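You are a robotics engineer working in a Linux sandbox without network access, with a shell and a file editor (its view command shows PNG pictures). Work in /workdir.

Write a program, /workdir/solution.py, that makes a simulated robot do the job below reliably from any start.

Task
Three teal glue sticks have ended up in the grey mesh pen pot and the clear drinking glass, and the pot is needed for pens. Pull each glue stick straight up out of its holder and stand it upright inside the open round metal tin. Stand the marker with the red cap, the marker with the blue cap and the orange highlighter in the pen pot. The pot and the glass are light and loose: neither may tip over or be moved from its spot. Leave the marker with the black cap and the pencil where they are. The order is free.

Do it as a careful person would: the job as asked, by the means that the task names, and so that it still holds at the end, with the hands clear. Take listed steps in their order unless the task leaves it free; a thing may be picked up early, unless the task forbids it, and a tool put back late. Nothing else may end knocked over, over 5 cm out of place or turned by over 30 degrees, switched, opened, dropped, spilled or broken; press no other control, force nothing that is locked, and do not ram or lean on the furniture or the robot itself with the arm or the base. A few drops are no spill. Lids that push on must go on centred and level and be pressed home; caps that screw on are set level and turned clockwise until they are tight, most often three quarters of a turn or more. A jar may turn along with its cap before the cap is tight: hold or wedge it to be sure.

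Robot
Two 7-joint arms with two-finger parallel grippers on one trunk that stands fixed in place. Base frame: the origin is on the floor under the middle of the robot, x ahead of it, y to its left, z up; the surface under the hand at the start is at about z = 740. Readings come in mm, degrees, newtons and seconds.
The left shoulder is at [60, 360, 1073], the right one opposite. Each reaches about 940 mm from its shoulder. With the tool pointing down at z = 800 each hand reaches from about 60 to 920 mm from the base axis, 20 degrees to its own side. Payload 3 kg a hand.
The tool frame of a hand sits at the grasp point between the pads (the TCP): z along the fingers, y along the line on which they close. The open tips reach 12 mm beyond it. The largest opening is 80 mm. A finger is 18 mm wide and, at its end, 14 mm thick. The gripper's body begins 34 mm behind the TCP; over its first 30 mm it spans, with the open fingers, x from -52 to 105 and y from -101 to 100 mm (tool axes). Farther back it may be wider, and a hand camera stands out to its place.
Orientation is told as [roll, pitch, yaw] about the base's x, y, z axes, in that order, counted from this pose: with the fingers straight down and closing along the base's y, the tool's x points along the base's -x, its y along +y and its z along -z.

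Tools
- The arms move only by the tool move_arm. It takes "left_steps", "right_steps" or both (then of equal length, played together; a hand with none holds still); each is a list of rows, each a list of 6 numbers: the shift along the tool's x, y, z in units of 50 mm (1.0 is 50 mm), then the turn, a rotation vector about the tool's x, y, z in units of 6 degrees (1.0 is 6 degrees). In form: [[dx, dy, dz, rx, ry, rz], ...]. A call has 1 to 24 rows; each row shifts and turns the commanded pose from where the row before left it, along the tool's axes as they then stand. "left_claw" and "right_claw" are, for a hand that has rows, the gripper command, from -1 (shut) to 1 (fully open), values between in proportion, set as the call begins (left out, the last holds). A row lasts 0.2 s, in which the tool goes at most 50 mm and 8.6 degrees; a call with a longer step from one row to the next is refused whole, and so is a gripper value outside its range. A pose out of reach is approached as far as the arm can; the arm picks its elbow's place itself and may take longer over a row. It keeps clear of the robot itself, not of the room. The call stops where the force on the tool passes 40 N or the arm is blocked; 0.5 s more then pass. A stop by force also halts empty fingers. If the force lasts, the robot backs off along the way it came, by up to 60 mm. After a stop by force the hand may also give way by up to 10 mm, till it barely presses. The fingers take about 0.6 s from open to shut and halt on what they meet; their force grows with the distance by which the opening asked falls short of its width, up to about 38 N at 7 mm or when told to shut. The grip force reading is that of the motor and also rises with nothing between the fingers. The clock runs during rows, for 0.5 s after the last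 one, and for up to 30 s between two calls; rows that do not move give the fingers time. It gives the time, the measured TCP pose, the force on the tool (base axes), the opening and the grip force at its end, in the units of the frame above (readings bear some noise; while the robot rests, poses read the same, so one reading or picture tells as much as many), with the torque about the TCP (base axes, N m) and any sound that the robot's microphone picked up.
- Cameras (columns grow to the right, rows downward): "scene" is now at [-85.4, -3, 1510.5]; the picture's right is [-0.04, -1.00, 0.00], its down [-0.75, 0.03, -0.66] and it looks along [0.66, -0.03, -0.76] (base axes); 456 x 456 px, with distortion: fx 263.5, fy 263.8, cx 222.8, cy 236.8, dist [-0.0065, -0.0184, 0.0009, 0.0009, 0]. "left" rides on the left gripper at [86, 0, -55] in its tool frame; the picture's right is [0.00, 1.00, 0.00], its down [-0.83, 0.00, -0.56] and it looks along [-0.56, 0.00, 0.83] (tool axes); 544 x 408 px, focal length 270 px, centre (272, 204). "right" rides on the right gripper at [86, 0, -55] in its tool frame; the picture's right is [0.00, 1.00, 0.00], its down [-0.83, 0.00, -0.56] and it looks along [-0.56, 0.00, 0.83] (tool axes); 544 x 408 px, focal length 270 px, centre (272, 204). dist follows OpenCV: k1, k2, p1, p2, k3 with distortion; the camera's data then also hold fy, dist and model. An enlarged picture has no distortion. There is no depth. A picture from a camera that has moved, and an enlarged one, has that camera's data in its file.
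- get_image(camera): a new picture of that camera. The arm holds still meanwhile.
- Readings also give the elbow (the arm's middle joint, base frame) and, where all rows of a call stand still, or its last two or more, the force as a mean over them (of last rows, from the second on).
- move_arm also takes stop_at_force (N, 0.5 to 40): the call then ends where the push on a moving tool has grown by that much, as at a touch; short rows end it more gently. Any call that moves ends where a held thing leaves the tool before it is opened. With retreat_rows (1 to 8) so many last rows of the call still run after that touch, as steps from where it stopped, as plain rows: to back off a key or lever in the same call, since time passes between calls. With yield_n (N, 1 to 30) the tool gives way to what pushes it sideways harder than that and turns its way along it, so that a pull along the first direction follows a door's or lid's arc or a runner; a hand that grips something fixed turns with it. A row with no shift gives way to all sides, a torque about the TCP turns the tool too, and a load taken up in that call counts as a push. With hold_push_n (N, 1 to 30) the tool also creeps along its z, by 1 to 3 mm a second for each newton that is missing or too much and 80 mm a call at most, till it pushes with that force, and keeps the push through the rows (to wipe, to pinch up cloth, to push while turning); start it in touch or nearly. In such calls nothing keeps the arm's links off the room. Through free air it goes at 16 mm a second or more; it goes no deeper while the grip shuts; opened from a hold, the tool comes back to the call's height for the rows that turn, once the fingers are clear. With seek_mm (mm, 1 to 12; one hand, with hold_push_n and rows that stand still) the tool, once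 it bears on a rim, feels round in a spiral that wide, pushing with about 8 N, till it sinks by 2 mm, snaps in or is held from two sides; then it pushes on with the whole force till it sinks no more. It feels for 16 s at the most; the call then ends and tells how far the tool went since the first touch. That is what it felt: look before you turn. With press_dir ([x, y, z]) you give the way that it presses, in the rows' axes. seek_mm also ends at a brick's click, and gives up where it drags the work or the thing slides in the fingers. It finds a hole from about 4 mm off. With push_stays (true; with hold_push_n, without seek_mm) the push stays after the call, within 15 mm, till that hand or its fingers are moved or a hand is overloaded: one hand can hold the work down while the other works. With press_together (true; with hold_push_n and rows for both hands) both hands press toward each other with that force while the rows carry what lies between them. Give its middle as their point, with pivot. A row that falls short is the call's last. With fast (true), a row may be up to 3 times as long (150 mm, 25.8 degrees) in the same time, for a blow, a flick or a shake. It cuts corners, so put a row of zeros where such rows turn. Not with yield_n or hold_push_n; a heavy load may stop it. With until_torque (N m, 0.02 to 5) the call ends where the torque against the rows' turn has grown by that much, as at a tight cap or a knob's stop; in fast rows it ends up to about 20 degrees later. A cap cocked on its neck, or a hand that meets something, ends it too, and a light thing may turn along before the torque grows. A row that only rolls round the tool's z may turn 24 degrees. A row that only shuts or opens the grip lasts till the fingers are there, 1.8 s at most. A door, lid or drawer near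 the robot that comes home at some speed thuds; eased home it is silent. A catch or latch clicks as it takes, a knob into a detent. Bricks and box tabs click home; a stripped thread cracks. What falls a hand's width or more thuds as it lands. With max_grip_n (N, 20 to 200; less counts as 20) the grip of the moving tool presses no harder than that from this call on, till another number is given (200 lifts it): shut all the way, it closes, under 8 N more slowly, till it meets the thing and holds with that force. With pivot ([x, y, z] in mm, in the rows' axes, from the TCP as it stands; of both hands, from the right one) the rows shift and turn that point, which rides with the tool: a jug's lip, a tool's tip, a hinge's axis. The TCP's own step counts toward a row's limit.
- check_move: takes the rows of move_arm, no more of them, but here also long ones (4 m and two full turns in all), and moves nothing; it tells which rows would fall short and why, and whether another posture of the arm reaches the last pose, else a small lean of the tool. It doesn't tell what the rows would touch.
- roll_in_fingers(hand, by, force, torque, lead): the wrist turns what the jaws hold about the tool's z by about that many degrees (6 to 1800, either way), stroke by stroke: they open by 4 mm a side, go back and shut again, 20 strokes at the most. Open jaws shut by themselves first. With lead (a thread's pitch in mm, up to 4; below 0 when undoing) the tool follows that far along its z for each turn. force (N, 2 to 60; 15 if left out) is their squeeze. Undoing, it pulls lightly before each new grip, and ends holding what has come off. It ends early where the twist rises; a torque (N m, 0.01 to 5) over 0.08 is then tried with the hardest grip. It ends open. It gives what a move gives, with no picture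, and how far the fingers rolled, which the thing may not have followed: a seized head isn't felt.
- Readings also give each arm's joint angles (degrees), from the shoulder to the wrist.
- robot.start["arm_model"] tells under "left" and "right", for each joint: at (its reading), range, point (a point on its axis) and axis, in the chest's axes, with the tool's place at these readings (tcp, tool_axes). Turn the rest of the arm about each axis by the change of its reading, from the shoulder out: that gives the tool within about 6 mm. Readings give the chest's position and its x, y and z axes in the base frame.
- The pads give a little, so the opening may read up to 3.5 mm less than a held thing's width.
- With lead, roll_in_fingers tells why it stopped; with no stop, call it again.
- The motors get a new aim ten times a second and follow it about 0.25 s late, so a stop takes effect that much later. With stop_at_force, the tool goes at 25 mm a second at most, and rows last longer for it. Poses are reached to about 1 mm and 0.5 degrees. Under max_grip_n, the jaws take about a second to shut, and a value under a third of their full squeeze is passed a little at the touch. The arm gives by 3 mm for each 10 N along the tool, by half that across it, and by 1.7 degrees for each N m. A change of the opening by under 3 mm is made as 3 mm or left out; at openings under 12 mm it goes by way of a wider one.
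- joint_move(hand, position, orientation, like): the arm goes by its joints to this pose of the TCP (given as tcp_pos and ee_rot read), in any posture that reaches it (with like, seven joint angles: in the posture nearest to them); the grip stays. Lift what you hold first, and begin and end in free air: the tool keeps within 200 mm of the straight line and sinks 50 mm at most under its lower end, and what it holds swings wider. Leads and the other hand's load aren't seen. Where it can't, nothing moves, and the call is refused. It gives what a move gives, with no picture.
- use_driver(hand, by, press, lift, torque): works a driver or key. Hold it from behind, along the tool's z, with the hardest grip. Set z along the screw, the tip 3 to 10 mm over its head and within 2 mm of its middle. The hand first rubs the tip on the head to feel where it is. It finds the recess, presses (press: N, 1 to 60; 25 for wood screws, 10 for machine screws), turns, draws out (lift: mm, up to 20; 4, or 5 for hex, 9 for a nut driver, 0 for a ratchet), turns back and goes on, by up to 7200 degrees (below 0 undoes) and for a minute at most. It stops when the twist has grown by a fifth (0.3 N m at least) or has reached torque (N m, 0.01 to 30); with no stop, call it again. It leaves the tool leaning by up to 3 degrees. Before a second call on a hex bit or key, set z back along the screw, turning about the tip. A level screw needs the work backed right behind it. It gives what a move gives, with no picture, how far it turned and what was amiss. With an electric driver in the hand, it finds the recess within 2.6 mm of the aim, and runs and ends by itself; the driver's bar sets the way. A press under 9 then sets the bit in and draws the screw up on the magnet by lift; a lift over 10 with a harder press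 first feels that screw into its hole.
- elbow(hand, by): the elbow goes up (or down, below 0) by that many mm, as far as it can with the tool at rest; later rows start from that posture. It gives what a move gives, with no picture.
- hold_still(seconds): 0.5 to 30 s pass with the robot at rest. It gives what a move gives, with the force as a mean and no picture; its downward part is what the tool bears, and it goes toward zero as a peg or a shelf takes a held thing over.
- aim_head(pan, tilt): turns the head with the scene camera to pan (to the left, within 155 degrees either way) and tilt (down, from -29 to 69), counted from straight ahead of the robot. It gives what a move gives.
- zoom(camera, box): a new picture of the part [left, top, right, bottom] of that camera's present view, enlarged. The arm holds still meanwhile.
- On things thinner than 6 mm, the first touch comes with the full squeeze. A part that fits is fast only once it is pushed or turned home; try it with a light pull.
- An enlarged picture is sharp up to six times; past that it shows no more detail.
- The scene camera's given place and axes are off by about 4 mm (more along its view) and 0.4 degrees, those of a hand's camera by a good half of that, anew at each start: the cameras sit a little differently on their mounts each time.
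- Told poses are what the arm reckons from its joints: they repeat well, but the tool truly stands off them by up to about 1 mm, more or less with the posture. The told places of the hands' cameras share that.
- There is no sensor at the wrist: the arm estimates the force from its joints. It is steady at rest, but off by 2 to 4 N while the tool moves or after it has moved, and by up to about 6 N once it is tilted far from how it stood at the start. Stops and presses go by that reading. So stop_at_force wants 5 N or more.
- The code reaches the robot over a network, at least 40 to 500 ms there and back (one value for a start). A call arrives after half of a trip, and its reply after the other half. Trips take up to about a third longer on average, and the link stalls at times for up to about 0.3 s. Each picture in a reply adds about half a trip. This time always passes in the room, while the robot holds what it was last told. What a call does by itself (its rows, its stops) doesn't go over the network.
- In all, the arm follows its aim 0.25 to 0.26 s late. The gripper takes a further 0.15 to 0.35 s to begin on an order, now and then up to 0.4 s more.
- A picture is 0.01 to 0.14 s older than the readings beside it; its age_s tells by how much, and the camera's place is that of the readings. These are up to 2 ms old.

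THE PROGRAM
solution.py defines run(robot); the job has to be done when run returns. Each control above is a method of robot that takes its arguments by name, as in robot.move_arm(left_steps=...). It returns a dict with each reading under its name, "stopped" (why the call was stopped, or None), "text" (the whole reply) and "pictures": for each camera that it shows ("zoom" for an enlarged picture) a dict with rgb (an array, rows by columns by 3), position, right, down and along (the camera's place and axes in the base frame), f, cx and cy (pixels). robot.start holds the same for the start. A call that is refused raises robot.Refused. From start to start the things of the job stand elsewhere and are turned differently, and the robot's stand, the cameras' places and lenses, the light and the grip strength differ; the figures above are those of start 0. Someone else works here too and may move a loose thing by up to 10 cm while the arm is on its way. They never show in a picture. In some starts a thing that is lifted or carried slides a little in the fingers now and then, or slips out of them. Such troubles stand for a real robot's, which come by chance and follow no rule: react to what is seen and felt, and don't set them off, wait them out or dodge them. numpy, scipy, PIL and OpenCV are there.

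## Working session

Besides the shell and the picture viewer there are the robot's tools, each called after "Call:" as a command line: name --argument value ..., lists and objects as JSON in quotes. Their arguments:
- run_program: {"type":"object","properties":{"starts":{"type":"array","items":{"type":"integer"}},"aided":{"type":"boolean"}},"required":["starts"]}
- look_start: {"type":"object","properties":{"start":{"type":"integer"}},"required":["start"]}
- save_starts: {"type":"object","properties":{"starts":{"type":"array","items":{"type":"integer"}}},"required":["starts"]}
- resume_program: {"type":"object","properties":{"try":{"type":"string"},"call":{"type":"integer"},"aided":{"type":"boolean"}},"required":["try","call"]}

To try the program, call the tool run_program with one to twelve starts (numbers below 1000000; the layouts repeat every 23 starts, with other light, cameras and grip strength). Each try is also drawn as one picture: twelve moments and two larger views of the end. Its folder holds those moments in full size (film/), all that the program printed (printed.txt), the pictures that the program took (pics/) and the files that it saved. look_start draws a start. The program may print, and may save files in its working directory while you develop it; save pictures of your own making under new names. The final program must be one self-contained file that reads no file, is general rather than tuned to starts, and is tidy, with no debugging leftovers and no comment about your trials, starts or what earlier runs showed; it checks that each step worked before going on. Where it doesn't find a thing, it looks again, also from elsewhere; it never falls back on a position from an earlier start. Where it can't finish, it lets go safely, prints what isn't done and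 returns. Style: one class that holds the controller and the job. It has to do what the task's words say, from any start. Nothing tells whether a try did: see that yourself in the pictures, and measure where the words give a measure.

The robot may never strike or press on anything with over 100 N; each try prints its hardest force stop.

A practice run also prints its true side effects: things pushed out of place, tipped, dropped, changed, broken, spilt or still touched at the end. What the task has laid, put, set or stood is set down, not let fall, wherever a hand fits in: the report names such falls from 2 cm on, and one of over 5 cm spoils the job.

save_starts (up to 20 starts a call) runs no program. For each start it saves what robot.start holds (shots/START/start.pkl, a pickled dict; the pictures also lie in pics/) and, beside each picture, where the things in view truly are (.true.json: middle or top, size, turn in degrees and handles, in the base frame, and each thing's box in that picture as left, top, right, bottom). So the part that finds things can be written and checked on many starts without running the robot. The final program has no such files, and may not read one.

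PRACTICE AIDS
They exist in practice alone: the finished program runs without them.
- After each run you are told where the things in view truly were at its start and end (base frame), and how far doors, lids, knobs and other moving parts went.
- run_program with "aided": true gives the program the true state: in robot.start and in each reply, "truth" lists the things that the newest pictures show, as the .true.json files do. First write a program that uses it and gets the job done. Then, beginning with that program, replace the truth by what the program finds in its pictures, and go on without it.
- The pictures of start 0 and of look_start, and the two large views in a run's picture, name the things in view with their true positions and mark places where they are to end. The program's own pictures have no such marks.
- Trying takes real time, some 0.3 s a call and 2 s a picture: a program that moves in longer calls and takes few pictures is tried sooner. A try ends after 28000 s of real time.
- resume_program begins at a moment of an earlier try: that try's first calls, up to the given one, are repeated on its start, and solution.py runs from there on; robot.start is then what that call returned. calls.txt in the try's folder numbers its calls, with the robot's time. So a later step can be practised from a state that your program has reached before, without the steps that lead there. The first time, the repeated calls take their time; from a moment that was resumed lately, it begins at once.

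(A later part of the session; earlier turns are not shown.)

```bash
cd /workdir && sed -n 1,420p solution.py
```

```text
"""Stand the glue sticks in the tin and the three pens in the pen pot.

The job goes in rounds: find all things, then take one after another to its holder,
looking before each grasp and after each release. A step that fails raises
RuntimeError, and the next round begins with a fresh look at the whole desk.

Lengths are in mm and angles in degrees. Glue sticks and pens are "rods": banded
cylinders whose outlines are fitted to the pictures of the hand cameras. The pot,
the glass and the tin are "holders". A hand's pose is (position, yaw, pitch); its
fingers always close along a level line.
"""
from itertools import cycle, product
from types import SimpleNamespace as Record

import cv2
import numpy as np
from scipy.ndimage import maximum_filter1d
from scipy.spatial.transform import Rotation

UP = np.array([0.0, 0.0, 1.0])
DESK = 740.0
DESK_RGB = np.array([184.0, 160.0, 102.0])      # the desk top in neutral light
WORK_AREA = np.array([[380, -620], [1080, 680]])  # the part of the desk that is mapped
HOLDER_AREA = (420, -540), (880, 420)           # the part of it in which a hand can work in a holder
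CELL = 2                                        # mm per cell of that map
CLUTTER_TOP = DESK + 200                        # dark, bulky things are taken to be this tall

SIDE = {"left": 1, "right": -1}
OTHER = {"left": "right", "right": "left"}
SHOULDER = np.array([60.0, 360.0, 1073.0])      # the left one; the right one is mirrored
UPPER_ARM, FOREARM = 326.6, 392.8
WRIST = np.array([88.0, 207.0])                 # the wrist lies so far beside and behind the TCP
REACH = 705.0                                   # from the shoulder to the wrist
WRIST_TURN = (-200, 112)                        # range of the last joint
PARKING = np.array([480.0, 390.0, 1100.0])      # where the left hand waits
PLAIN_POSTURE = [4, -23, 0, 120, 0, 80, 0]      # joint angles with the elbow up
CAMERA_PLACE = np.array([86.0, 0.0, -55.0])     # tool frame
CAMERA_AXES = np.array([[0, -0.827, -0.5625], [1, 0, 0], [0, -0.5625, 0.827]])
PICTURE = np.array([544, 408])
PAD = np.array([0.0, 0.0, 3.0])                 # middle of the finger pads, tool frame
FINGERTIP = 12.0                                # so far the fingers reach beyond the TCP
TOUCH = 6.0                                     # N
HOVER = 55.0                                    # least height over a grasp for the last look
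SWOOP = 23.0                                    # so far the hand goes down from there before it feels
RELEASE = 7.0                                   # so far the fingers open to leave a rod
HEADROOM = 30.0                                 # a carried rod passes things by so much
DETOUR = 14.0                                   # cost of laying a rod down to take it anew
ROUNDS = 30                                     # so often the job is taken up again
# The hands' places for the wide views: x, outer y, inner y, z. One set is used after another.
VANTAGES = [(500, 330, 110, 1080), (580, 400, 130, 1090), (440, 300, 90, 1050)]
# Pairs of directions in which to look into a holder; later ones show what the first one hides.
LOOKS = [(-55, 55), (0, 75), (-80, -25)]

# Rods are stood on a ring round the middle, by choice at the bearings of the slots, one after
# another. A holder counts as seen from a score of "sure" on.
HOLDERS = {
    "tin": Record(bore=76.0, radius=80.0, height=70.0, floor=4.0, sure=0.27,
                  ring=33.0, slots=(0, 120, 240)),
    "pot": Record(bore=36.6, radius=40.0, height=98.0, floor=4.0, sure=0.28,
                  ring=21.5, slots=(245, 5, 125)),
    "glass": Record(bore=35.5, radius=39.5, height=92.0, floor=12.0, sure=0.15),
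}
# A band is (from, to, radius, coloured or white), counted from the tail to the cap's end.
MARKER = dict(length=135.0, radius=8.7, tip=7.0, grip=19.0, count=1, home="pot",
              bands=[(0, 8, 8.4, True), (8, 87.5, 8.4, False), (90, 135, 8.5, True)])
RODS = {
    "glue stick": Record(colour="teal", length=97.0, radius=12.3, tip=10.6, grip=13.0, count=3,
                         home="tin", bands=[(0, 59, 12.0, False), (59, 97, 11.8, True)]),
    "red marker": Record(colour="red", **MARKER),
    "blue marker": Record(colour="blue", **MARKER),
    "highlighter": Record(colour="orange", length=122.0, radius=8.3, tip=6.6, grip=10.0, count=1,
                          home="pot", bands=[(0, 8.5, 8.0, False), (8.5, 78.3, 8.0, True),
                                             (81, 122, 8.3, True)]),
}


def unit(vectors):
    return vectors / np.maximum(np.linalg.norm(vectors, axis=-1, keepdims=True), 1e-9)


def ramp(values, low, high):
    """0 at low and 1 at high, and no more or less beyond them."""
    return np.clip((values - low) / (high - low), 0, 1)


def heading(degrees):
    """Level unit vectors at these bearings."""
    angle = np.radians(degrees)
    return np.stack([np.cos(angle), np.sin(angle), 0 * angle], -1)


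def bearing(vector):
    """A vector's direction seen from above, from the base's x toward its y."""
    return np.degrees(np.arctan2(vector[1], vector[0]))


def tool_axes(yaw, pitch, roll=0.0):
    """The tool's axes as columns, in the base frame."""
    angles = np.stack(np.broadcast_arrays(roll, pitch, yaw), -1)
    return Rotation.from_euler("xyz", angles, degrees=True).as_matrix() * [-1, 1, -1]


def altered(record, **changes):
    """A copy of a record with some fields changed."""
    return Record(**{**vars(record), **changes})


def corner_distance(a, b):
    """Signed distance from a shape, given the distances beyond two of its square faces."""
    return np.hypot(np.maximum(a, 0), np.maximum(b, 0)) + np.minimum(np.maximum(a, b), 0)


def cylinder_points(start, end, radius):
    """Points on the two end circles of a cylinder."""
    axis = unit(end - start)
    u = unit(np.cross(axis, np.eye(3)[np.argmin(abs(axis))]))
    ring = radius * heading(np.arange(0, 360, 20.0)) @ np.array([u, np.cross(axis, u), axis])
    return np.concatenate([start + ring, end + ring])


def finger_points(opening):
    """Points on the fingers at one opening or several, as [..., finger, point, xyz] in the tool frame."""
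    sections = [(12, 6.5, 0, 14.1), (9, 8.75, 0, 14.1), (5, 8.75, 0, 14.1), (0, 8.75, 0, 14.1),
                (-5, 8.75, 0, 14.1), (-7, 9, 7, 16.8), (-9, 9.3, 9, 19.5), (-14, 9.6, 11, 22),
                (-19, 10, 12, 24), (-24, 10.5, 11, 25), (-30, 10.5, 11, 25)]
    finger = np.array([(x, y, z) for z, half, inner, outer in sections
                       for x in (-half, 0, half) for y in np.linspace(inner, outer, 6)])
    finger = finger + np.multiply.outer(opening, [[0, 0.5, 0]])
    return np.stack([finger, finger * [1, -1, 1]], -3)


def hand_spheres():
    """Rows of (x, y, z, radius) that enclose the hand behind the fingers, with a margin."""
    body = [(x, y, z, 18) for x in (-11, 11) for y in range(-90, 91, 15) for z in (-47, -67, -87)]
    box = [(-38, y, z, 20) for y in (-5, 5) for z in (-58, -70)]
    camera = [(90, 0, -65, 27), (60, 0, -82, 15), (35, 0, -95, 15)]
    flange = [(0, 0, z, 55) for z in (-130, -170, -210, -250)]
    lugs = [(0, y, -125, 33) for y in (-75, 75)]
    return np.array(body + box + camera + flange + lugs, float)


def arm_shape(hand, positions, axes):
    """The wrist's place, distance from the shoulder, bend and turn at tool poses, elbow up."""
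    shoulder, along = SHOULDER * [1, SIDE[hand], 1], axes[..., 2]
    flange = positions - WRIST[1] * along
    forearm = unit(flange - shoulder)
    for _ in range(3):
        wrist = flange - WRIST[0] * unit(forearm - (forearm * along).sum(-1, keepdims=True) * along)
        length = np.linalg.norm(wrist - shoulder, axis=-1, keepdims=True)
        cosine = (FOREARM ** 2 + length ** 2 - UPPER_ARM ** 2) / (2 * FOREARM * length)
        dip = np.arccos(np.minimum(cosine, 1)) + 0.21 - np.arcsin((wrist - shoulder)[..., 2:] / length)
        forearm = unit((wrist - shoulder) * [1, 1, 0]) * np.cos(dip) - UP * np.sin(dip)
    x, y, z = np.moveaxis((forearm[..., None] * axes).sum(-2), -1, 0)
    return Record(wrist=wrist, length=length[..., 0], bend=np.degrees(np.arccos(np.clip(z, -1, 1))),
                  turn=SIDE[hand] * np.degrees(np.arctan2(-y, -x)))


def within_reach(hand, position, yaw=0.0):
    """A pose with the fingers down that the arm can take, as near as may be to this one."""
    outward = unit((position - SHOULDER * [1, SIDE[hand], 1]) * [1, 1, 0])
    places = position - np.arange(0, 300, 5.0)[:, None] * outward
    place = places[np.argmax(arm_shape(hand, places, tool_axes(0, 0)).length < REACH - 20)]
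    turn = np.clip(SIDE[hand] * (yaw - bearing(outward)), WRIST_TURN[0] + 5, WRIST_TURN[1] - 5)
    return place, bearing(outward) + SIDE[hand] * turn, 0.0


class DeskJob:
    """The controller, the things as last seen, and the job."""

    def __init__(self, robot):
        self.robot = robot
        self.state = robot.start
        self.random = np.random.default_rng(0)
        self.aim = {}        # hand -> commanded pose
        self.cameras = {}    # hand -> colour gains and error of its place
        self.holders = {}    # name -> holder, once found
        self.rods = []       # the rods that rest somewhere
        self.held = None     # the rod in a hand, in that tool's frame
        self.desk = None     # map of the desk: distances from its edge and from clutter
        self.outlines = {}
        self.vantages = cycle(VANTAGES)
        self.placed = {name: [] for name in RODS}   # where rods were set down in their holders
        self.failures = []   # the names of rods, once for each failed try at moving one
        self.start_poses = {hand: self.measured(hand) for hand in SIDE}
        for hand in SIDE:
            self.adopt_pose(hand)

    # ------------------------------------------------------------------ motion

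    def measured(self, hand):
        """The TCP's position and the tool's axes, as last read."""
        roll, pitch, yaw = self.state[hand + "_ee_rot"]
        return np.array(self.state[hand + "_tcp_pos"], float), tool_axes(yaw, pitch, roll)

    def opening(self, hand):
        return self.state[hand + "_grip_width"]

    def holds(self, hand):
        return self.held is not None and self.held.hand == hand

    def adopt_pose(self, hand):
        """Take the measured pose as the commanded one, keeping count of whole turns."""
        position, axes = self.measured(hand)
        _, pitch, yaw = self.state[hand + "_ee_rot"]
        if hand in self.aim:
            yaw += 360 * round((self.aim[hand].yaw - yaw) / 360)
        self.aim[hand] = Record(position=position, axes=axes, yaw=yaw, pitch=pitch)

    def plan_rows(self, hand, goals, step, turn):
        """Rows from the commanded pose through the goals, each with the pose it leads to."""
        last, plan = self.aim[hand], []
        for position, yaw, pitch in goals:
            start = np.array([*last.position, last.yaw, last.pitch])
            change = np.array([*position, yaw, pitch]) - start
            count = max(np.linalg.norm(change[:3]) / step, np.linalg.norm(change[3:]) / turn, 1)
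            for part in np.linspace(0, 1, int(np.ceil(count)) + 1)[1:]:
                pose = start + part * change
                aim = Record(position=pose[:3], axes=tool_axes(*pose[3:]), yaw=pose[3], pitch=pose[4])
                shift = (aim.position - last.position) @ last.axes
                twist = Rotation.from_matrix(last.axes.T @ aim.axes).as_rotvec(degrees=True)
                plan.append(([*(shift / 50).tolist(), *(twist / 6).tolist()], aim))
                last = aim
        return plan

    def command(self, hand, rows, **options):
        """Run rows; notices when the held rod is gone."""
        self.state = self.robot.move_arm(**{hand + "_steps": rows}, **options)
        held = self.held
        if held and self.opening(held.hand) < held.kind.radius:
            self.held = None
            self.adopt_pose(hand)
            raise RuntimeError(f"the {held.name} left the fingers")

    def miss(self, hand, aim):
        """How far the hand is from a pose, counting a turn by the way of a point 70 mm off."""
        position, axes = self.measured(hand)
        return np.linalg.norm(aim.position - position) + 50 * np.linalg.norm(aim.axes - axes)

    def move(self, hand, goals, speed=None, guard=None):
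        """Go through the goals. With a guard (N), returns False where a touch ends the move."""
        step, turn = (24, 6) if self.holds(hand) else (44, 7.5)
        plan = self.plan_rows(hand, goals, speed * 0.2 if speed else step, turn)
        plan.append(([0.0] * 6, plan[-1][1]))
        options = {"stop_at_force": guard} if guard else {}
        for first in range(0, len(plan), 24):
            rows, aims = zip(*plan[first:first + 24])
            self.command(hand, list(rows), **options)
            stopped = self.state["stopped"]
            if stopped or self.miss(hand, aims[-1]) > 11:
                self.aim[hand] = min((self.aim[hand], *aims), key=lambda aim: self.miss(hand, aim))
                self.adopt_pose(hand)
                if stopped and guard:
                    return False
                raise RuntimeError(f"the {hand} hand fell short: {stopped or 'out of reach'}")
            self.aim[hand] = aims[-1]
            if self.miss(hand, aims[-1]) > 4 and not guard:
                self.correct(hand, 1)
        return True

    def shift(self, hand, position, **options):
        """Go straight to a position without turning."""
        aim = self.aim[hand]
        return self.move(hand, [(position, aim.yaw, aim.pitch)], **options)

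    def correct(self, hand, turn):
        """Work off most of the way from the measured to the commanded position, and so much of the turn."""
        aim, (position, axes) = self.aim[hand], self.measured(hand)
        shift = 0.8 * (aim.position - position) @ axes
        twist = turn * Rotation.from_matrix(axes.T @ aim.axes).as_rotvec(degrees=True)
        self.command(hand, [[*(shift / 50).tolist(), *np.clip(twist / 6, -0.8, 0.8).tolist()], [0] * 6])

    def settle(self, hand):
        """Bring the hand to its commanded position as exactly as may be."""
        for _ in range(3):
            error = self.aim[hand].position - self.measured(hand)[0]
            if np.linalg.norm(error[:2]) < 0.55 and abs(error[2]) < 0.9:
                break
            self.correct(hand, 0)

    def set_opening(self, hand, width):
        """Small changes go by way of a wider opening, as the gripper would skip them."""
        change = abs(width - self.opening(hand))
        for aim in [] if change < 0.7 else [width] if change > 4 else [width + 9, width]:
            self.command(hand, [[0] * 6], **{hand + "_claw": min(aim / 40 - 1, 1.0)})

    def cruise_height(self, hand, goal):
        """TCP height at which the hand and what it holds pass over all things to a goal."""
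        tops = [DESK + (140 if any(map(self.missing, RODS)) else 110)]
        tops += [end[2] for rod in self.rods for end in self.ends(rod)]
        way = np.linspace(self.aim[hand].position, goal, 8)
        if self.desk and self.map_value("clutter", way).min() < 130:
            tops.append(CLUTTER_TOP)
        if self.holds(hand):
            return max(tops) + 20 + max(np.linalg.norm(end) for end in self.ends(self.held))
        return max(tops) + 85

    def carry_heights(self, hand, poses):
        """For poses (x, y, yaw, pitch), the heights above which the hand and its rod are in the clear."""
        rod = np.column_stack([np.linspace(*self.ends(self.held), 10), np.full(10, self.held.kind.radius)])
        heights = np.arange(DESK, CLUTTER_TOP + 170, 10)
        positions = np.array([(x, y, z) for x, y in poses[:, :2] for z in heights])
        axes = np.repeat(tool_axes(*poses[:, 2:].T), len(heights), 0)
        spheres = np.vstack([hand_spheres(), rod])
        tight = self.body_gap(hand, positions, axes, spheres, self.rods, margin=13 - HEADROOM) < HEADROOM
        tight |= (arm_shape(hand, positions, axes).bend < 16) & (positions[:, 2] < CLUTTER_TOP)
        return (tight.reshape(len(poses), -1) * heights).max(1) + 10

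    def lowered(self, hand, goals, last):
        """The way through these goals to the height last, but no higher than the held rod must go."""
        corners = np.array([(*position[:2], yaw, pitch) for position, yaw, pitch in goals])
        poses = [corners[0]]
        for start, end in zip(corners, corners[1:]):
            count = np.linalg.norm((end - start).reshape(2, 2), axis=1) / [24, 6]
            poses += list(np.linspace(start, end, int(np.ceil(count.max())) + 1)[1:])
        floor = self.carry_heights(hand, np.array(poses))
        floor = maximum_filter1d(floor, 3)
        floor[[0, -1]] = np.maximum(floor[[0, -1]], [self.aim[hand].position[2], last])
        heights = np.minimum(np.maximum.accumulate(floor), np.maximum.accumulate(floor[::-1])[::-1])
        return [(np.array([x, y, z]), yaw, pitch) for (x, y, yaw, pitch), z in zip(poses, heights)]

    def route(self, hand, position, yaw, pitch):
        """Goals that lead to a pose from above; wide turns are made with the fingers down.

        A rod is first taken away from the desk's edge, and is carried low if all things are known.
        """
        aim = self.aim[hand]
        if np.linalg.norm((position - aim.position)[:2]) < 12 \
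                and np.hypot(yaw - aim.yaw, pitch - aim.pitch) < 8:
            return [(position, yaw, pitch)]
        start, end = aim.position.copy(), np.array(position, float)
        height = self.cruise_height(hand, end)
        start[2], end[2] = max(start[2], height), max(end[2], height)
        goals = [(start, aim.yaw, aim.pitch)]
        low = self.holds(hand) and not any(map(self.missing, RODS))
        if low:
            start = self.inland(start)
            goals.append((start, aim.yaw, aim.pitch))
        if abs(yaw - aim.yaw) > 40:
            goals += [within_reach(hand, start + part * (end - start), turn)
                      for part, turn in ((0.1, aim.yaw), (0.8, yaw))]
        goals.append((end, yaw, pitch))
        return (self.lowered(hand, goals, position[2]) if low else goals) + [(position, yaw, pitch)]

    def travel(self, hand, position, yaw=0.0, pitch=0.0):
        """Go to a pose over the tops of all things."""
        self.move(hand, self.route(hand, np.array(position, float), yaw, pitch))

    def rise(self, hand):
        """Go straight up to the cruise height."""
        position = self.aim[hand].position
        lift = self.cruise_height(hand, position) - position[2]
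        if lift > 1:
            self.shift(hand, position + lift * UP, speed=80)

    def feel_down(self, hand, position):
        """Go straight down to a position. Returns False at a touch that a slow second try confirms."""
        while not self.shift(hand, position, speed=100, guard=TOUCH):
            probe = np.append(position[:2], max(position[2], self.aim[hand].position[2] - 8))
            if not self.shift(hand, probe, speed=8, guard=TOUCH + 2):
                return False
        return True

    def lower(self, hand, position, beyond=0.0):
        """Feel down to a position, or by so much beyond it. Returns the height left at a touch."""
        self.settle(hand)
        if self.feel_down(hand, position + 5 * UP):
            self.settle(hand)
            self.shift(hand, position - beyond * UP, speed=6, guard=TOUCH)
        return self.measured(hand)[0][2] - position[2]

    def drag(self, hand, stroke):
        """Move the hand by a level stroke while it presses lightly on what lies under the fingertips."""
        aim = self.aim[hand]
        plan = self.plan_rows(hand, [(aim.position + stroke, aim.yaw, aim.pitch)], 6, 6)
        self.command(hand, [[0] * 6] * 3 + [row for row, _ in plan], hold_push_n=4,
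                     press_dir=(-UP @ aim.axes).tolist(), stop_at_force=15)
        self.adopt_pose(hand)

    def twisted(self, hand):
        """Whether the arm has wound away from its plain posture."""
        angles = self.state[hand + "_joint angles"]
        return abs(angles[2]) > 35 or abs(angles[4]) > 90 or angles[5] < 10

    def parked(self, hand):
        return np.linalg.norm(self.aim[hand].position - PARKING * [1, SIDE[hand], 1]) < 10

    def park(self, hand):
        """Take a hand to its own side, with the arm in its plain posture."""
        position = PARKING * [1, SIDE[hand], 1]
        if not self.parked(hand):
            try:
                self.travel(hand, position)
            except RuntimeError:
                if self.aim[hand].position[2] < self.cruise_height(hand, position) + 20:
                    raise
        if self.parked(hand) and not self.twisted(hand):
            return
        try:
            self.state = self.robot.joint_move(hand=hand, position=position.tolist(),
                                               orientation=[0, 0, 0], like=PLAIN_POSTURE)
        except self.robot.Refused:
            if not self.parked(hand):
                raise
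        del self.aim[hand]
        self.adopt_pose(hand)

    def make_room_for(self, hand):
        """Take the other hand out of this one's way."""
        if not self.parked(OTHER[hand]):
            self.park(OTHER[hand])

    def reaches(self, hand, goals):
        """Whether the robot's own check finds that the arm can follow these goals."""
        goals = goals[:-3:len(goals) // 12 + 1] + goals[-3:]
        rows = [row for row, _ in self.plan_rows(hand, goals, 250, 60)]
        try:
            return "fall short" not in self.robot.check_move(**{hand + "_steps": rows})["text"]
        except self.robot.Refused:
            return False
```

Call:
run_program --starts '[124,125,126,127,128,129,130,131,132,133,134,135]'

```text
start 124: the program ran to its end; ended at 432 s after 238 calls; force stops 0; side effects: none; picture: runs/026_start124/film.png
truly, at the start (base frame, mm): glue stick middle [675.0, -50.0, 792.0], turned -90.0 degrees; tin top [662.0, -224.0, 744.0], turned 78.0 degrees; glue stick middle [705.0, -50.0, 792.0], turned -90.0 degrees; glue stick middle [680.0, -400.0, 800.0], turned -90.0 degrees; marker pen middle [561.0, 100.0, 749.0], turned -48.0 degrees; pen pot middle [690.0, -50.0, 789.0], turned -90.0 degrees; highlighter middle [618.0, 251.0, 748.0], turned -51.0 degrees; marker pen middle [701.0, 165.0, 749.0], turned -96.0 degrees; tumbler middle [680.0, -400.0, 786.0], turned -90.0 degrees; cable tin middle [662.0, -224.0, 775.0], turned 78.0 degrees; lake photo middle [827.0, -415.0, 740.0], turned -84.0 degrees; clear cables sticker middle [819.0, -244.0, 740.0], turned -106.0 degrees; backing of the cables sticker middle [822.0, -235.0, 740.0], turned -106.0 degrees; backing of the explore sticker middle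 [812.0, 78.0, 740.0], turned -97.0 degrees; clear explore sticker middle [811.0, 69.0, 740.0], turned -97.0 degrees; clear hello sticker middle [824.0, 231.0, 740.0], turned -77.0 degrees
truly, at the end (base frame, mm): glue stick middle [695.0, -224.0, 792.0], turned -80.0 degrees; tin top [662.0, -224.0, 744.0], turned 78.0 degrees; glue stick middle [645.0, -197.0, 792.0], turned -70.0 degrees; glue stick middle [645.0, -253.0, 792.0], turned -10.0 degrees; marker pen middle [680.0, -72.0, 811.0], turned -77.0 degrees; pen pot middle [690.0, -50.0, 789.0], turned -90.0 degrees; highlighter middle [713.0, -47.0, 805.0], turned -85.0 degrees; marker pen middle [677.0, -34.0, 811.0], turned -76.0 degrees; tumbler middle [680.0, -400.0, 786.0], turned -90.0 degrees; cable tin middle [662.0, -224.0, 775.0], turned 78.0 degrees; printer power button middle [876.0, 436.0, 913.0], slid to -0.0 (shut 0.0, open 2.0)
truly, parts that move: printer power button slides from 0 (shut) to 2 (open) mm: -0 at the start, -0 to -0 on the way, -0 at the end; printer copy button slides from 0 (shut) to 2 (open) mm: -0 at the start, -0 to -0 on the way, -0 at the end; printer scan button slides from 0 (shut) to 2 (open) mm: -0 at the start, -0 to -0 on the way, -0 at the end; printer test button slides from 0 (shut) to 2 (open) mm: -0 at the start, -0 to -0 on the way, -0 at the end; printer stop button slides from 0 (shut) to 2 (open) mm: -0 at the start, -0 to -0 on the way, -0 at the end
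Done.

start 125: the program ran to its end; ended at 434 s after 231 calls; force stops 0; side effects: none; picture: runs/026_start125/film.png
truly, at the start (base frame, mm): glue stick middle [675.0, 0.0, 792.0], turned -90.0 degrees; tin top [646.0, -215.0, 744.0], turned 91.0 degrees; glue stick middle [705.0, 0.0, 792.0], turned -90.0 degrees; glue stick middle [680.0, -350.0, 800.0], turned -90.0 degrees; marker pen middle [576.0, -91.0, 749.0], turned 1.0 degrees; pen pot middle [690.0, 0.0, 789.0], turned -90.0 degrees; highlighter middle [608.0, 266.0, 748.0], turned -118.0 degrees; marker pen middle [734.0, 429.0, 749.0], turned 113.0 degrees; tumbler middle [680.0, -350.0, 786.0], turned -90.0 degrees; cable tin middle [646.0, -215.0, 775.0], turned 91.0 degrees
truly, at the end (base frame, mm): glue stick middle [678.0, -216.0, 792.0], turned -80.0 degrees; tin top [646.0, -215.0, 744.0], turned 91.0 degrees; glue stick middle [627.0, -186.0, 792.0], turned -70.0 degrees; glue stick middle [629.0, -244.0, 792.0], turned 25.0 degrees; marker pen middle [680.0, -19.0, 811.0], turned -85.0 degrees; pen pot middle [690.0, 0.0, 789.0], turned -90.0 degrees; highlighter middle [711.0, 2.0, 805.0], turned -84.0 degrees; marker pen middle [676.0, 19.0, 811.0], turned -77.0 degrees; tumbler middle [680.0, -350.0, 786.0], turned -90.0 degrees; cable tin middle [646.0, -215.0, 775.0], turned 91.0 degrees; printer power button middle [876.0, 486.0, 913.0], slid to -0.0 (shut 0.0, open 2.0)
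truly, parts that move: printer power button slides from 0 (shut) to 2 (open) mm: -0 at the start, -0 to -0 on the way, -0 at the end; printer copy button slides from 0 (shut) to 2 (open) mm: -0 at the start, -0 to -0 on the way, -0 at the end; printer paper flap turns from 0 (shut) to 90 (open) degrees: 90 at the start, 90 to 90 on the way, 90 at the end; printer tray extension slides from 0 (shut) to 82 (open) mm: 0 at the start, 0 to 0 on the way, 0 at the end; printer scanner unit turns from 0 (shut) to 62 (open) degrees: -0 at the start, -0 to -0 on the way, -0 at the end; printer scan button slides from 0 (shut) to 2 (open) mm: -0 at the start, -0 to -0 on the way, -0 at the end; printer test button slides from 0 (shut) to 2 (open) mm: -0 at the start, -0 to -0 on the way, -0 at the end; printer stop button slides from 0 (shut) to 2 (open) mm: -0 at the start, -0 to -0 on the way, -0 at the end
Done.

start 126: the program ran to its end; ended at 693 s after 343 calls; force stops 0; side effects: none; picture: runs/026_start126/film.png
truly, at the start (base frame, mm): glue stick middle [625.0, 50.0, 792.0], turned -90.0 degrees; tin top [553.0, -110.0, 744.0], turned -100.0 degrees; glue stick middle [655.0, 50.0, 792.0], turned -90.0 degrees; glue stick middle [630.0, -300.0, 800.0], turned -90.0 degrees; marker pen middle [576.0, 243.0, 749.0], turned -151.0 degrees; pen pot middle [640.0, 50.0, 789.0], turned -90.0 degrees; highlighter middle [647.0, 449.0, 748.0], turned -49.0 degrees; marker pen middle [702.0, 295.0, 749.0], turned -90.0 degrees; tumbler middle [630.0, -300.0, 786.0], turned -90.0 degrees; cable tin middle [553.0, -110.0, 775.0], turned -100.0 degrees; clear cables sticker middle [769.0, -144.0, 740.0], turned -106.0 degrees; backing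 of the cables sticker middle [772.0, -135.0, 740.0], turned -106.0 degrees; lake photo middle [777.0, -315.0, 740.0], turned -84.0 degrees; pencil middle [800.0, -450.0, 744.0], turned -30.0 degrees; clear grow sticker middle [805.0, 19.0, 740.0], turned -59.0 degrees; clear sticker paper packet middle [918.0, -146.0, 744.0], turned -87.0 degrees
truly, at the end (base frame, mm): glue stick middle [586.0, -110.0, 792.0], turned -130.0 degrees; tin top [553.0, -110.0, 744.0], turned -100.0 degrees; glue stick middle [535.0, -82.0, 792.0], turned -130.0 degrees; glue stick middle [537.0, -137.0, 792.0], turned -45.0 degrees; marker pen middle [632.0, 33.0, 811.0], turned -86.0 degrees; pen pot middle [639.0, 49.0, 789.0], turned -90.0 degrees; highlighter middle [625.0, 67.0, 805.0], turned -56.0 degrees; marker pen middle [647.0, 54.0, 811.0], turned -142.0 degrees; tumbler middle [630.0, -300.0, 786.0], turned -90.0 degrees; printer copy button middle [844.0, 514.0, 913.0], slid to -0.0 (shut 0.0, open 2.0); printer scan button middle [861.0, 492.0, 913.0], slid to -0.0 (shut 0.0, open 2.0); cable tin middle [553.0, -110.0, 775.0], turned -100.0 degrees; printer test button middle [878.0, 470.0, 913.0], slid to -0.0 (shut 0.0, open 2.0)
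truly, parts that move: printer scan button slides from 0 (shut) to 2 (open) mm: -0 at the start, -0 to -0 on the way, -0 at the end; printer test button slides from 0 (shut) to 2 (open) mm: -0 at the start, -0 to -0 on the way, -0 at the end; printer stop button slides from 0 (shut) to 2 (open) mm: -0 at the start, -0 to -0 on the way, -0 at the end; printer copy button slides from 0 (shut) to 2 (open) mm: -0 at the start, -0 to -0 on the way, -0 at the end; printer power button slides from 0 (shut) to 2 (open) mm: -0 at the start, -0 to -0 on the way, -0 at the end
Looking again: the glue stick left the fingers.
Looking again: the blue marker left the fingers.
Looking again: the blue marker is not where it was.
Done.

start 127: the program ran to its end; ended at 765 s after 382 calls; force stops 0; side effects: none; picture: runs/026_start127/film.png
truly, at the start (base frame, mm): glue stick middle [675.0, 50.0, 792.0], turned -90.0 degrees; tin top [590.0, -125.0, 744.0], turned 125.0 degrees; glue stick middle [705.0, 50.0, 792.0], turned -90.0 degrees; glue stick middle [680.0, -300.0, 800.0], turned -90.0 degrees; marker pen middle [567.0, 135.0, 749.0], turned -78.0 degrees; pen pot middle [690.0, 50.0, 789.0], turned -90.0 degrees; highlighter middle [538.0, 314.0, 748.0], turned -77.0 degrees; marker pen middle [694.0, 189.0, 749.0], turned 151.0 degrees; tumbler middle [680.0, -300.0, 786.0], turned -90.0 degrees; cable tin middle [590.0, -125.0, 775.0], turned 125.0 degrees
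truly, at the end (base frame, mm): glue stick middle [625.0, -126.0, 792.0], turned -130.0 degrees; tin top [590.0, -125.0, 744.0], turned 125.0 degrees; glue stick middle [573.0, -97.0, 792.0], turned -130.0 degrees; glue stick middle [573.0, -153.0, 792.0], turned -155.0 degrees; marker pen middle [681.0, 30.0, 811.0], turned -83.0 degrees; pen pot middle [690.0, 50.0, 789.0], turned -90.0 degrees; highlighter middle [711.0, 52.0, 805.0], turned -85.0 degrees; marker pen middle [676.0, 66.0, 811.0], turned -68.0 degrees; tumbler middle [680.0, -300.0, 786.0], turned -90.0 degrees; cable tin middle [590.0, -125.0, 775.0], turned 125.0 degrees
truly, parts that move: top pedestal drawer slides from 0 (shut) to 455 (open) mm: 0 at the start, 0 to 0 on the way, 0 at the end; printer power button slides from 0 (shut) to 2 (open) mm: -0 at the start, -0 to -0 on the way, -0 at the end; printer copy button slides from 0 (shut) to 2 (open) mm: -0 at the start, -0 to -0 on the way, -0 at the end; printer scan button slides from 0 (shut) to 2 (open) mm: -0 at the start, -0 to -0 on the way, -0 at the end; printer test button slides from 0 (shut) to 2 (open) mm: -0 at the start, -0 to -0 on the way, -0 at the end; printer stop button slides from 0 (shut) to 2 (open) mm: -0 at the start, -0 to -0 on the way, -0 at the end
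Looking again: the blue marker was put on the desk for a better grip.
Looking again: the blue marker left the fingers.
Looking again: the blue marker was put on the desk for a better grip.
Done.

start 128: the program ran to its end; ended at 490 s after 223 calls; force stops 0; side effects: none; picture: runs/026_start128/film.png
truly, at the start (base frame, mm): glue stick middle [675.0, 50.0, 792.0], turned -90.0 degrees; tin top [669.0, -105.0, 744.0], turned -87.0 degrees; glue stick middle [705.0, 50.0, 792.0], turned -90.0 degrees; glue stick middle [680.0, -300.0, 800.0], turned -90.0 degrees; marker pen middle [551.0, 90.0, 749.0], turned -100.0 degrees; pen pot middle [690.0, 50.0, 789.0], turned -90.0 degrees; highlighter middle [679.0, 349.0, 748.0], turned 14.0 degrees; marker pen middle [659.0, 194.0, 749.0], turned 31.0 degrees; tumbler middle [680.0, -300.0, 786.0], turned -90.0 degrees; cable tin middle [669.0, -105.0, 775.0], turned -87.0 degrees
truly, at the end (base frame, mm): glue stick middle [701.0, -105.0, 792.0], turned -70.0 degrees; tin top [669.0, -105.0, 744.0], turned -87.0 degrees; glue stick middle [651.0, -78.0, 792.0], turned -130.0 degrees; glue stick middle [652.0, -134.0, 792.0], turned -65.0 degrees; marker pen middle [680.0, 26.0, 811.0], turned -66.0 degrees; pen pot middle [690.0, 50.0, 789.0], turned -90.0 degrees; highlighter middle [677.0, 67.0, 805.0], turned -65.0 degrees; marker pen middle [709.0, 48.0, 811.0], turned -87.0 degrees; tumbler middle [680.0, -300.0, 786.0], turned -90.0 degrees
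truly, parts that move: printer copy button slides from 0 (shut) to 2 (open) mm: -0 at the start, -0 to -0 on the way, -0 at the end; printer power button slides from 0 (shut) to 2 (open) mm: -0 at the start, -0 to -0 on the way, -0 at the end; printer scan button slides from 0 (shut) to 2 (open) mm: -0 at the start, -0 to -0 on the way, -0 at the end; printer test button slides from 0 (shut) to 2 (open) mm: -0 at the start, -0 to -0 on the way, -0 at the end; printer stop button slides from 0 (shut) to 2 (open) mm: -0 at the start, -0 to -0 on the way, -0 at the end
Done.

start 129: the program ran to its end; ended at 460 s after 234 calls; force stops 0; side effects: none; picture: runs/026_start129/film.png
truly, at the start (base frame, mm): glue stick middle [675.0, 0.0, 792.0], turned -90.0 degrees; tin top [665.0, -189.0, 744.0], turned 178.0 degrees; glue stick middle [705.0, 0.0, 792.0], turned -90.0 degrees; glue stick middle [680.0, -350.0, 800.0], turned -90.0 degrees; marker pen middle [550.0, 82.0, 749.0], turned -70.0 degrees; pen pot middle [690.0, 0.0, 789.0], turned -90.0 degrees; highlighter middle [661.0, 170.0, 748.0], turned 64.0 degrees; marker pen middle [695.0, 385.0, 749.0], turned 104.0 degrees; tumbler middle [680.0, -350.0, 786.0], turned -90.0 degrees; cable tin middle [665.0, -189.0, 775.0], turned 178.0 degrees
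truly, at the end (base frame, mm): glue stick middle [698.0, -189.0, 792.0], turned -70.0 degrees; tin top [665.0, -189.0, 744.0], turned 178.0 degrees; glue stick middle [649.0, -161.0, 792.0], turned -70.0 degrees; glue stick middle [647.0, -218.0, 792.0], turned -50.0 degrees; marker pen middle [679.0, -22.0, 811.0], turned 124.0 degrees; pen pot middle [690.0, 0.0, 789.0], turned -90.0 degrees; highlighter middle [711.0, 4.0, 805.0], turned -86.0 degrees; marker pen middle [680.0, 16.0, 811.0], turned -74.0 degrees; tumbler middle [680.0, -350.0, 786.0], turned -90.0 degrees; cable tin middle [665.0, -189.0, 775.0], turned 178.0 degrees; printer power button middle [876.0, 486.0, 913.0], slid to -0.0 (shut 0.0, open 2.0)
truly, parts that move: printer power button slides from 0 (shut) to 2 (open) mm: -0 at the start, -0 to -0 on the way, -0 at the end; printer copy button slides from 0 (shut) to 2 (open) mm: -0 at the start, -0 to -0 on the way, -0 at the end; printer paper flap turns from 0 (shut) to 90 (open) degrees: 90 at the start, 90 to 90 on the way, 90 at the end; printer scan button slides from 0 (shut) to 2 (open) mm: -0 at the start, -0 to -0 on the way, -0 at the end; printer test button slides from 0 (shut) to 2 (open) mm: -0 at the start, -0 to -0 on the way, -0 at the end; printer stop button slides from 0 (shut) to 2 (open) mm: -0 at the start, -0 to -0 on the way, -0 at the end
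Done.

start 130: the program ran to its end; ended at 633 s after 320 calls; force stops 0; side effects: none; picture: runs/026_start130/film.png
truly, at the start (base frame, mm): glue stick middle [675.0, 0.0, 792.0], turned -90.0 degrees; tin top [612.0, -178.0, 744.0], turned 103.0 degrees; glue stick middle [705.0, 0.0, 792.0], turned -90.0 degrees; glue stick middle [680.0, -350.0, 800.0], turned -90.0 degrees; marker pen middle [621.0, 17.0, 749.0], turned 96.0 degrees; pen pot middle [690.0, 0.0, 789.0], turned -90.0 degrees; highlighter middle [564.0, 347.0, 748.0], turned 96.0 degrees; marker pen middle [629.0, 377.0, 749.0], turned 113.0 degrees; tumbler middle [680.0, -350.0, 786.0], turned -90.0 degrees; cable tin middle [612.0, -178.0, 775.0], turned 103.0 degrees; clear cables sticker middle [819.0, -194.0, 740.0], turned -106.0 degrees; backing of the explore sticker middle [812.0, 128.0, 740.0], turned -97.0 degrees; backing of the cables sticker middle [822.0, -185.0, 740.0], turned -106.0 degrees; clear explore sticker middle [811.0, 119.0, 740.0], turned -97.0 degrees
truly, at the end (base frame, mm): glue stick middle [646.0, -178.0, 792.0], turned -70.0 degrees; tin top [612.0, -178.0, 744.0], turned 103.0 degrees; glue stick middle [595.0, -150.0, 792.0], turned -130.0 degrees; glue stick middle [596.0, -207.0, 792.0], turned -50.0 degrees; marker pen middle [691.0, 6.0, 805.0], turned 90.0 degrees; pen pot middle [690.0, 0.0, 789.0], turned -90.0 degrees; highlighter middle [711.0, 1.0, 805.0], turned 86.0 degrees; marker pen middle [670.0, -7.0, 811.0], turned -44.0 degrees; tumbler middle [680.0, -350.0, 786.0], turned -90.0 degrees; cable tin middle [612.0, -178.0, 775.0], turned 103.0 degrees
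truly, parts that move: printer power button slides from 0 (shut) to 2 (open) mm: -0 at the start, -0 to -0 on the way, -0 at the end; printer copy button slides from 0 (shut) to 2 (open) mm: -0 at the start, -0 to -0 on the way, -0 at the end; printer scan button slides from 0 (shut) to 2 (open) mm: -0 at the start, -0 to -0 on the way, -0 at the end; printer test button slides from 0 (shut) to 2 (open) mm: -0 at the start, -0 to -0 on the way, -0 at the end; printer stop button slides from 0 (shut) to 2 (open) mm: -0 at the start, -0 to -0 on the way, -0 at the end; printer paper flap turns from 0 (shut) to 90 (open) degrees: 90 at the start, 90 to 90 on the way, 90 at the end
Looking again: the glue stick left the fingers.
Looking again: the red marker keeps shifting in the fingers.
Done.

start 131: the program ran to its end; ended at 559 s after 268 calls; force stops 0; side effects: none; picture: runs/026_start131/film.png
truly, at the start (base frame, mm): glue stick middle [675.0, 0.0, 792.0], turned -90.0 degrees; tin top [608.0, -199.0, 744.0], turned -1.0 degrees; glue stick middle [705.0, 0.0, 792.0], turned -90.0 degrees; glue stick middle [680.0, -350.0, 800.0], turned -90.0 degrees; marker pen middle [521.0, -27.0, 749.0], turned -89.0 degrees; pen pot middle [690.0, 0.0, 789.0], turned -90.0 degrees; highlighter middle [611.0, 110.0, 748.0], turned 29.0 degrees; marker pen middle [649.0, 400.0, 749.0], turned -178.0 degrees; tumbler middle [680.0, -350.0, 786.0], turned -90.0 degrees; cable tin middle [608.0, -199.0, 775.0], turned -1.0 degrees
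truly, at the end (base frame, mm): glue stick middle [640.0, -199.0, 792.0], turned -70.0 degrees; tin top [608.0, -199.0, 744.0], turned -1.0 degrees; glue stick middle [593.0, -171.0, 792.0], turned -130.0 degrees; glue stick middle [592.0, -228.0, 792.0], turned -50.0 degrees; marker pen middle [681.0, -20.0, 811.0], turned 97.0 degrees; pen pot middle [690.0, 0.0, 789.0], turned -90.0 degrees; highlighter middle [710.0, 2.0, 805.0], turned -85.0 degrees; marker pen middle [680.0, 18.0, 811.0], turned -75.0 degrees; tumbler middle [680.0, -350.0, 786.0], turned -90.0 degrees; cable tin middle [608.0, -199.0, 775.0], turned -1.0 degrees
truly, parts that move: printer power button slides from 0 (shut) to 2 (open) mm: -0 at the start, -0 to -0 on the way, -0 at the end; printer copy button slides from 0 (shut) to 2 (open) mm: -0 at the start, -0 to -0 on the way, -0 at the end; printer scan button slides from 0 (shut) to 2 (open) mm: -0 at the start, -0 to -0 on the way, -0 at the end; printer test button slides from 0 (shut) to 2 (open) mm: -0 at the start, -0 to -0 on the way, -0 at the end; printer stop button slides from 0 (shut) to 2 (open) mm: -0 at the start, -0 to -0 on the way, -0 at the end
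Done.

start 132: the program ran to its end; ended at 436 s after 239 calls; force stops 0; side effects: none; picture: runs/026_start132/film.png
truly, at the start (base frame, mm): glue stick middle [675.0, -50.0, 792.0], turned -90.0 degrees; tin top [612.0, -236.0, 744.0], turned 174.0 degrees; glue stick middle [705.0, -50.0, 792.0], turned -90.0 degrees; glue stick middle [680.0, -400.0, 800.0], turned -90.0 degrees; marker pen middle [653.0, 97.0, 749.0], turned -134.0 degrees; pen pot middle [690.0, -50.0, 789.0], turned -90.0 degrees; highlighter middle [534.0, 363.0, 748.0], turned 93.0 degrees; marker pen middle [705.0, 348.0, 749.0], turned 63.0 degrees; tumbler middle [680.0, -400.0, 786.0], turned -90.0 degrees; cable tin middle [612.0, -236.0, 775.0], turned 174.0 degrees; clear cables sticker middle [819.0, -244.0, 740.0], turned -106.0 degrees
truly, at the end (base frame, mm): glue stick middle [647.0, -237.0, 792.0], turned -80.0 degrees; tin top [612.0, -236.0, 744.0], turned 174.0 degrees; glue stick middle [596.0, -208.0, 792.0], turned -110.0 degrees; glue stick middle [597.0, -265.0, 792.0], turned -50.0 degrees; marker pen middle [712.0, -48.0, 811.0], turned -104.0 degrees; pen pot middle [690.0, -50.0, 789.0], turned -90.0 degrees; highlighter middle [682.0, -67.0, 805.0], turned -113.0 degrees; marker pen middle [679.0, -31.0, 811.0], turned -85.0 degrees; tumbler middle [680.0, -400.0, 786.0], turned -90.0 degrees; cable tin middle [612.0, -236.0, 775.0], turned 174.0 degrees; printer power button middle [876.0, 436.0, 913.0], slid to -0.0 (shut 0.0, open 2.0)
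truly, parts that move: printer scan button slides from 0 (shut) to 2 (open) mm: -0 at the start, -0 to -0 on the way, -0 at the end; printer power button slides from 0 (shut) to 2 (open) mm: -0 at the start, -0 to -0 on the way, -0 at the end; printer copy button slides from 0 (shut) to 2 (open) mm: -0 at the start, -0 to -0 on the way, -0 at the end; printer test button slides from 0 (shut) to 2 (open) mm: -0 at the start, -0 to -0 on the way, -0 at the end; printer stop button slides from 0 (shut) to 2 (open) mm: -0 at the start, -0 to -0 on the way, -0 at the end
Done.

start 133: the program ran to its end; ended at 1084 s after 509 calls; force stops 0; side effects: none; picture: runs/026_start133/film.png
truly, at the start (base frame, mm): glue stick middle [675.0, 50.0, 792.0], turned -90.0 degrees; tin top [640.0, -130.0, 744.0], turned -90.0 degrees; glue stick middle [705.0, 50.0, 792.0], turned -90.0 degrees; glue stick middle [680.0, -300.0, 800.0], turned -90.0 degrees; marker pen middle [531.0, -169.0, 749.0], turned -89.0 degrees; pen pot middle [690.0, 50.0, 789.0], turned -90.0 degrees; highlighter middle [647.0, 287.0, 748.0], turned -41.0 degrees; marker pen middle [679.0, 416.0, 749.0], turned -20.0 degrees; tumbler middle [680.0, -300.0, 786.0], turned -90.0 degrees; cable tin middle [640.0, -130.0, 775.0], turned -90.0 degrees
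truly, at the end (base frame, mm): glue stick middle [672.0, -130.0, 792.0], turned -70.0 degrees; tin top [640.0, -130.0, 744.0], turned -90.0 degrees; glue stick middle [624.0, -103.0, 792.0], turned -130.0 degrees; glue stick middle [623.0, -158.0, 792.0], turned -50.0 degrees; marker pen middle [678.0, 65.0, 811.0], turned 63.0 degrees; pen pot middle [690.0, 50.0, 789.0], turned -90.0 degrees; highlighter middle [680.0, 33.0, 805.0], turned -76.0 degrees; marker pen middle [712.0, 45.0, 811.0], turned -89.0 degrees; tumbler middle [680.0, -300.0, 786.0], turned -90.0 degrees
truly, parts that move: top pedestal drawer slides from 0 (shut) to 455 (open) mm: 0 at the start, 0 to 0 on the way, 0 at the end; printer power button slides from 0 (shut) to 2 (open) mm: -0 at the start, -0 to -0 on the way, -0 at the end; printer copy button slides from 0 (shut) to 2 (open) mm: -0 at the start, -0 to -0 on the way, -0 at the end; printer scan button slides from 0 (shut) to 2 (open) mm: -0 at the start, -0 to -0 on the way, -0 at the end; printer test button slides from 0 (shut) to 2 (open) mm: -0 at the start, -0 to -0 on the way, -0 at the end; printer stop button slides from 0 (shut) to 2 (open) mm: -0 at the start, -0 to -0 on the way, -0 at the end; printer paper flap turns from 0 (shut) to 90 (open) degrees: 90 at the start, 90 to 90 on the way, 90 at the end; printer scanner unit turns from 0 (shut) to 62 (open) degrees: -0 at the start, -0 to -0 on the way, -0 at the end
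Looking again: the fingers met something on their way to the red marker.
Looking again: the blue marker left the fingers.
Looking again: the red marker was drawn into the open.
Looking again: the red marker was drawn into the open.
Looking again: the red marker was drawn into the open.
Looking again: the red marker was drawn into the open.
Looking again: the red marker was drawn into the open.
Looking again: the red marker was drawn into the open.
Done.

start 134: the program ran to its end; ended at 506 s after 237 calls; force stops 0; side effects: none; picture: runs/026_start134/film.png
truly, at the start (base frame, mm): glue stick middle [625.0, 0.0, 792.0], turned -90.0 degrees; tin top [545.0, -186.0, 744.0], turned 150.0 degrees; glue stick middle [655.0, 0.0, 792.0], turned -90.0 degrees; glue stick middle [630.0, -350.0, 800.0], turned -90.0 degrees; marker pen middle [502.0, 99.0, 749.0], turned -99.0 degrees; pen pot middle [640.0, 0.0, 789.0], turned -90.0 degrees; highlighter middle [598.0, 365.0, 748.0], turned 169.0 degrees; marker pen middle [701.0, 280.0, 749.0], turned -93.0 degrees; tumbler middle [630.0, -350.0, 786.0], turned -90.0 degrees; cable tin middle [545.0, -186.0, 775.0], turned 150.0 degrees; lake photo middle [777.0, -365.0, 740.0], turned -84.0 degrees; clear cables sticker middle [770.0, -194.0, 740.0], turned -106.0 degrees; backing of the cables sticker middle [772.0, -185.0, 740.0], turned -106.0 degrees
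truly, at the end (base frame, mm): glue stick middle [578.0, -187.0, 792.0], turned -140.0 degrees; tin top [545.0, -186.0, 744.0], turned 150.0 degrees; glue stick middle [528.0, -160.0, 792.0], turned -140.0 degrees; glue stick middle [530.0, -215.0, 792.0], turned -40.0 degrees; marker pen middle [631.0, -18.0, 811.0], turned -85.0 degrees; pen pot middle [640.0, 0.0, 789.0], turned -90.0 degrees; highlighter middle [660.0, 4.0, 805.0], turned -93.0 degrees; marker pen middle [626.0, 17.0, 811.0], turned -68.0 degrees; tumbler middle [630.0, -350.0, 786.0], turned -90.0 degrees; cable tin middle [545.0, -186.0, 775.0], turned 150.0 degrees; printer power button middle [826.0, 486.0, 913.0], slid to -0.0 (shut 0.0, open 2.0); printer copy button middle [844.0, 464.0, 913.0], slid to -0.0 (shut 0.0, open 2.0); printer scan button middle [861.0, 442.0, 913.0], slid to -0.0 (shut 0.0, open 2.0); printer test button middle [878.0, 421.0, 913.0], slid to -0.0 (shut 0.0, open 2.0)
truly, parts that move: printer test button slides from 0 (shut) to 2 (open) mm: -0 at the start, -0 to -0 on the way, -0 at the end; printer stop button slides from 0 (shut) to 2 (open) mm: -0 at the start, -0 to -0 on the way, -0 at the end; printer power button slides from 0 (shut) to 2 (open) mm: -0 at the start, -0 to -0 on the way, -0 at the end; printer copy button slides from 0 (shut) to 2 (open) mm: -0 at the start, -0 to -0 on the way, -0 at the end; printer scan button slides from 0 (shut) to 2 (open) mm: -0 at the start, -0 to -0 on the way, -0 at the end; top pedestal drawer slides from 0 (shut) to 455 (open) mm: 0 at the start, 0 to 0 on the way, 0 at the end
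Done.

start 135: the program ran to its end; ended at 476 s after 236 calls; force stops 0; side effects: none; picture: runs/026_start135/film.png
truly, at the start (base frame, mm): glue stick middle [675.0, 50.0, 792.0], turned -90.0 degrees; tin top [587.0, -129.0, 744.0], turned -147.0 degrees; glue stick middle [705.0, 50.0, 792.0], turned -90.0 degrees; glue stick middle [680.0, -300.0, 800.0], turned -90.0 degrees; marker pen middle [558.0, 218.0, 749.0], turned 100.0 degrees; pen pot middle [690.0, 50.0, 789.0], turned -90.0 degrees; highlighter middle [698.0, 327.0, 748.0], turned -67.0 degrees; marker pen middle [582.0, 335.0, 749.0], turned -179.0 degrees; tumbler middle [680.0, -300.0, 786.0], turned -90.0 degrees; cable tin middle [587.0, -129.0, 775.0], turned -147.0 degrees; backing of the explore sticker middle [812.0, 178.0, 740.0], turned -97.0 degrees; clear explore sticker middle [811.0, 169.0, 740.0], turned -97.0 degrees; clear hello sticker middle [824.0, 331.0, 740.0], turned -77.0 degrees; backing of the hello sticker middle [822.0, 340.0, 740.0], turned -77.0 degrees; printer copy button middle [894.0, 514.0, 913.0], slid to -0.0 (shut 0.0, open 2.0); printer power button middle [876.0, 536.0, 913.0], slid to -0.0 (shut 0.0, open 2.0)
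truly, at the end (base frame, mm): glue stick middle [621.0, -130.0, 792.0], turned -130.0 degrees; tin top [587.0, -129.0, 744.0], turned -147.0 degrees; glue stick middle [571.0, -102.0, 792.0], turned -130.0 degrees; glue stick middle [572.0, -159.0, 792.0], turned -155.0 degrees; marker pen middle [683.0, 32.0, 811.0], turned -86.0 degrees; pen pot middle [690.0, 50.0, 789.0], turned -90.0 degrees; highlighter middle [677.0, 68.0, 805.0], turned -65.0 degrees; marker pen middle [713.0, 54.0, 811.0], turned -96.0 degrees; tumbler middle [680.0, -300.0, 786.0], turned -90.0 degrees; cable tin middle [587.0, -129.0, 775.0], turned -147.0 degrees
truly, parts that move: printer copy button slides from 0 (shut) to 2 (open) mm: -0 at the start, -0 to -0 on the way, -0 at the end; printer power button slides from 0 (shut) to 2 (open) mm: -0 at the start, -0 to -0 on the way, -0 at the end; top pedestal drawer slides from 0 (shut) to 455 (open) mm: 0 at the start, 0 to 0 on the way, 0 at the end; printer scan button slides from 0 (shut) to 2 (open) mm: -0 at the start, -0 to -0 on the way, -0 at the end; printer test button slides from 0 (shut) to 2 (open) mm: -0 at the start, -0 to -0 on the way, -0 at the end; printer stop button slides from 0 (shut) to 2 (open) mm: -0 at the start, -0 to -0 on the way, -0 at the end
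Done.
```

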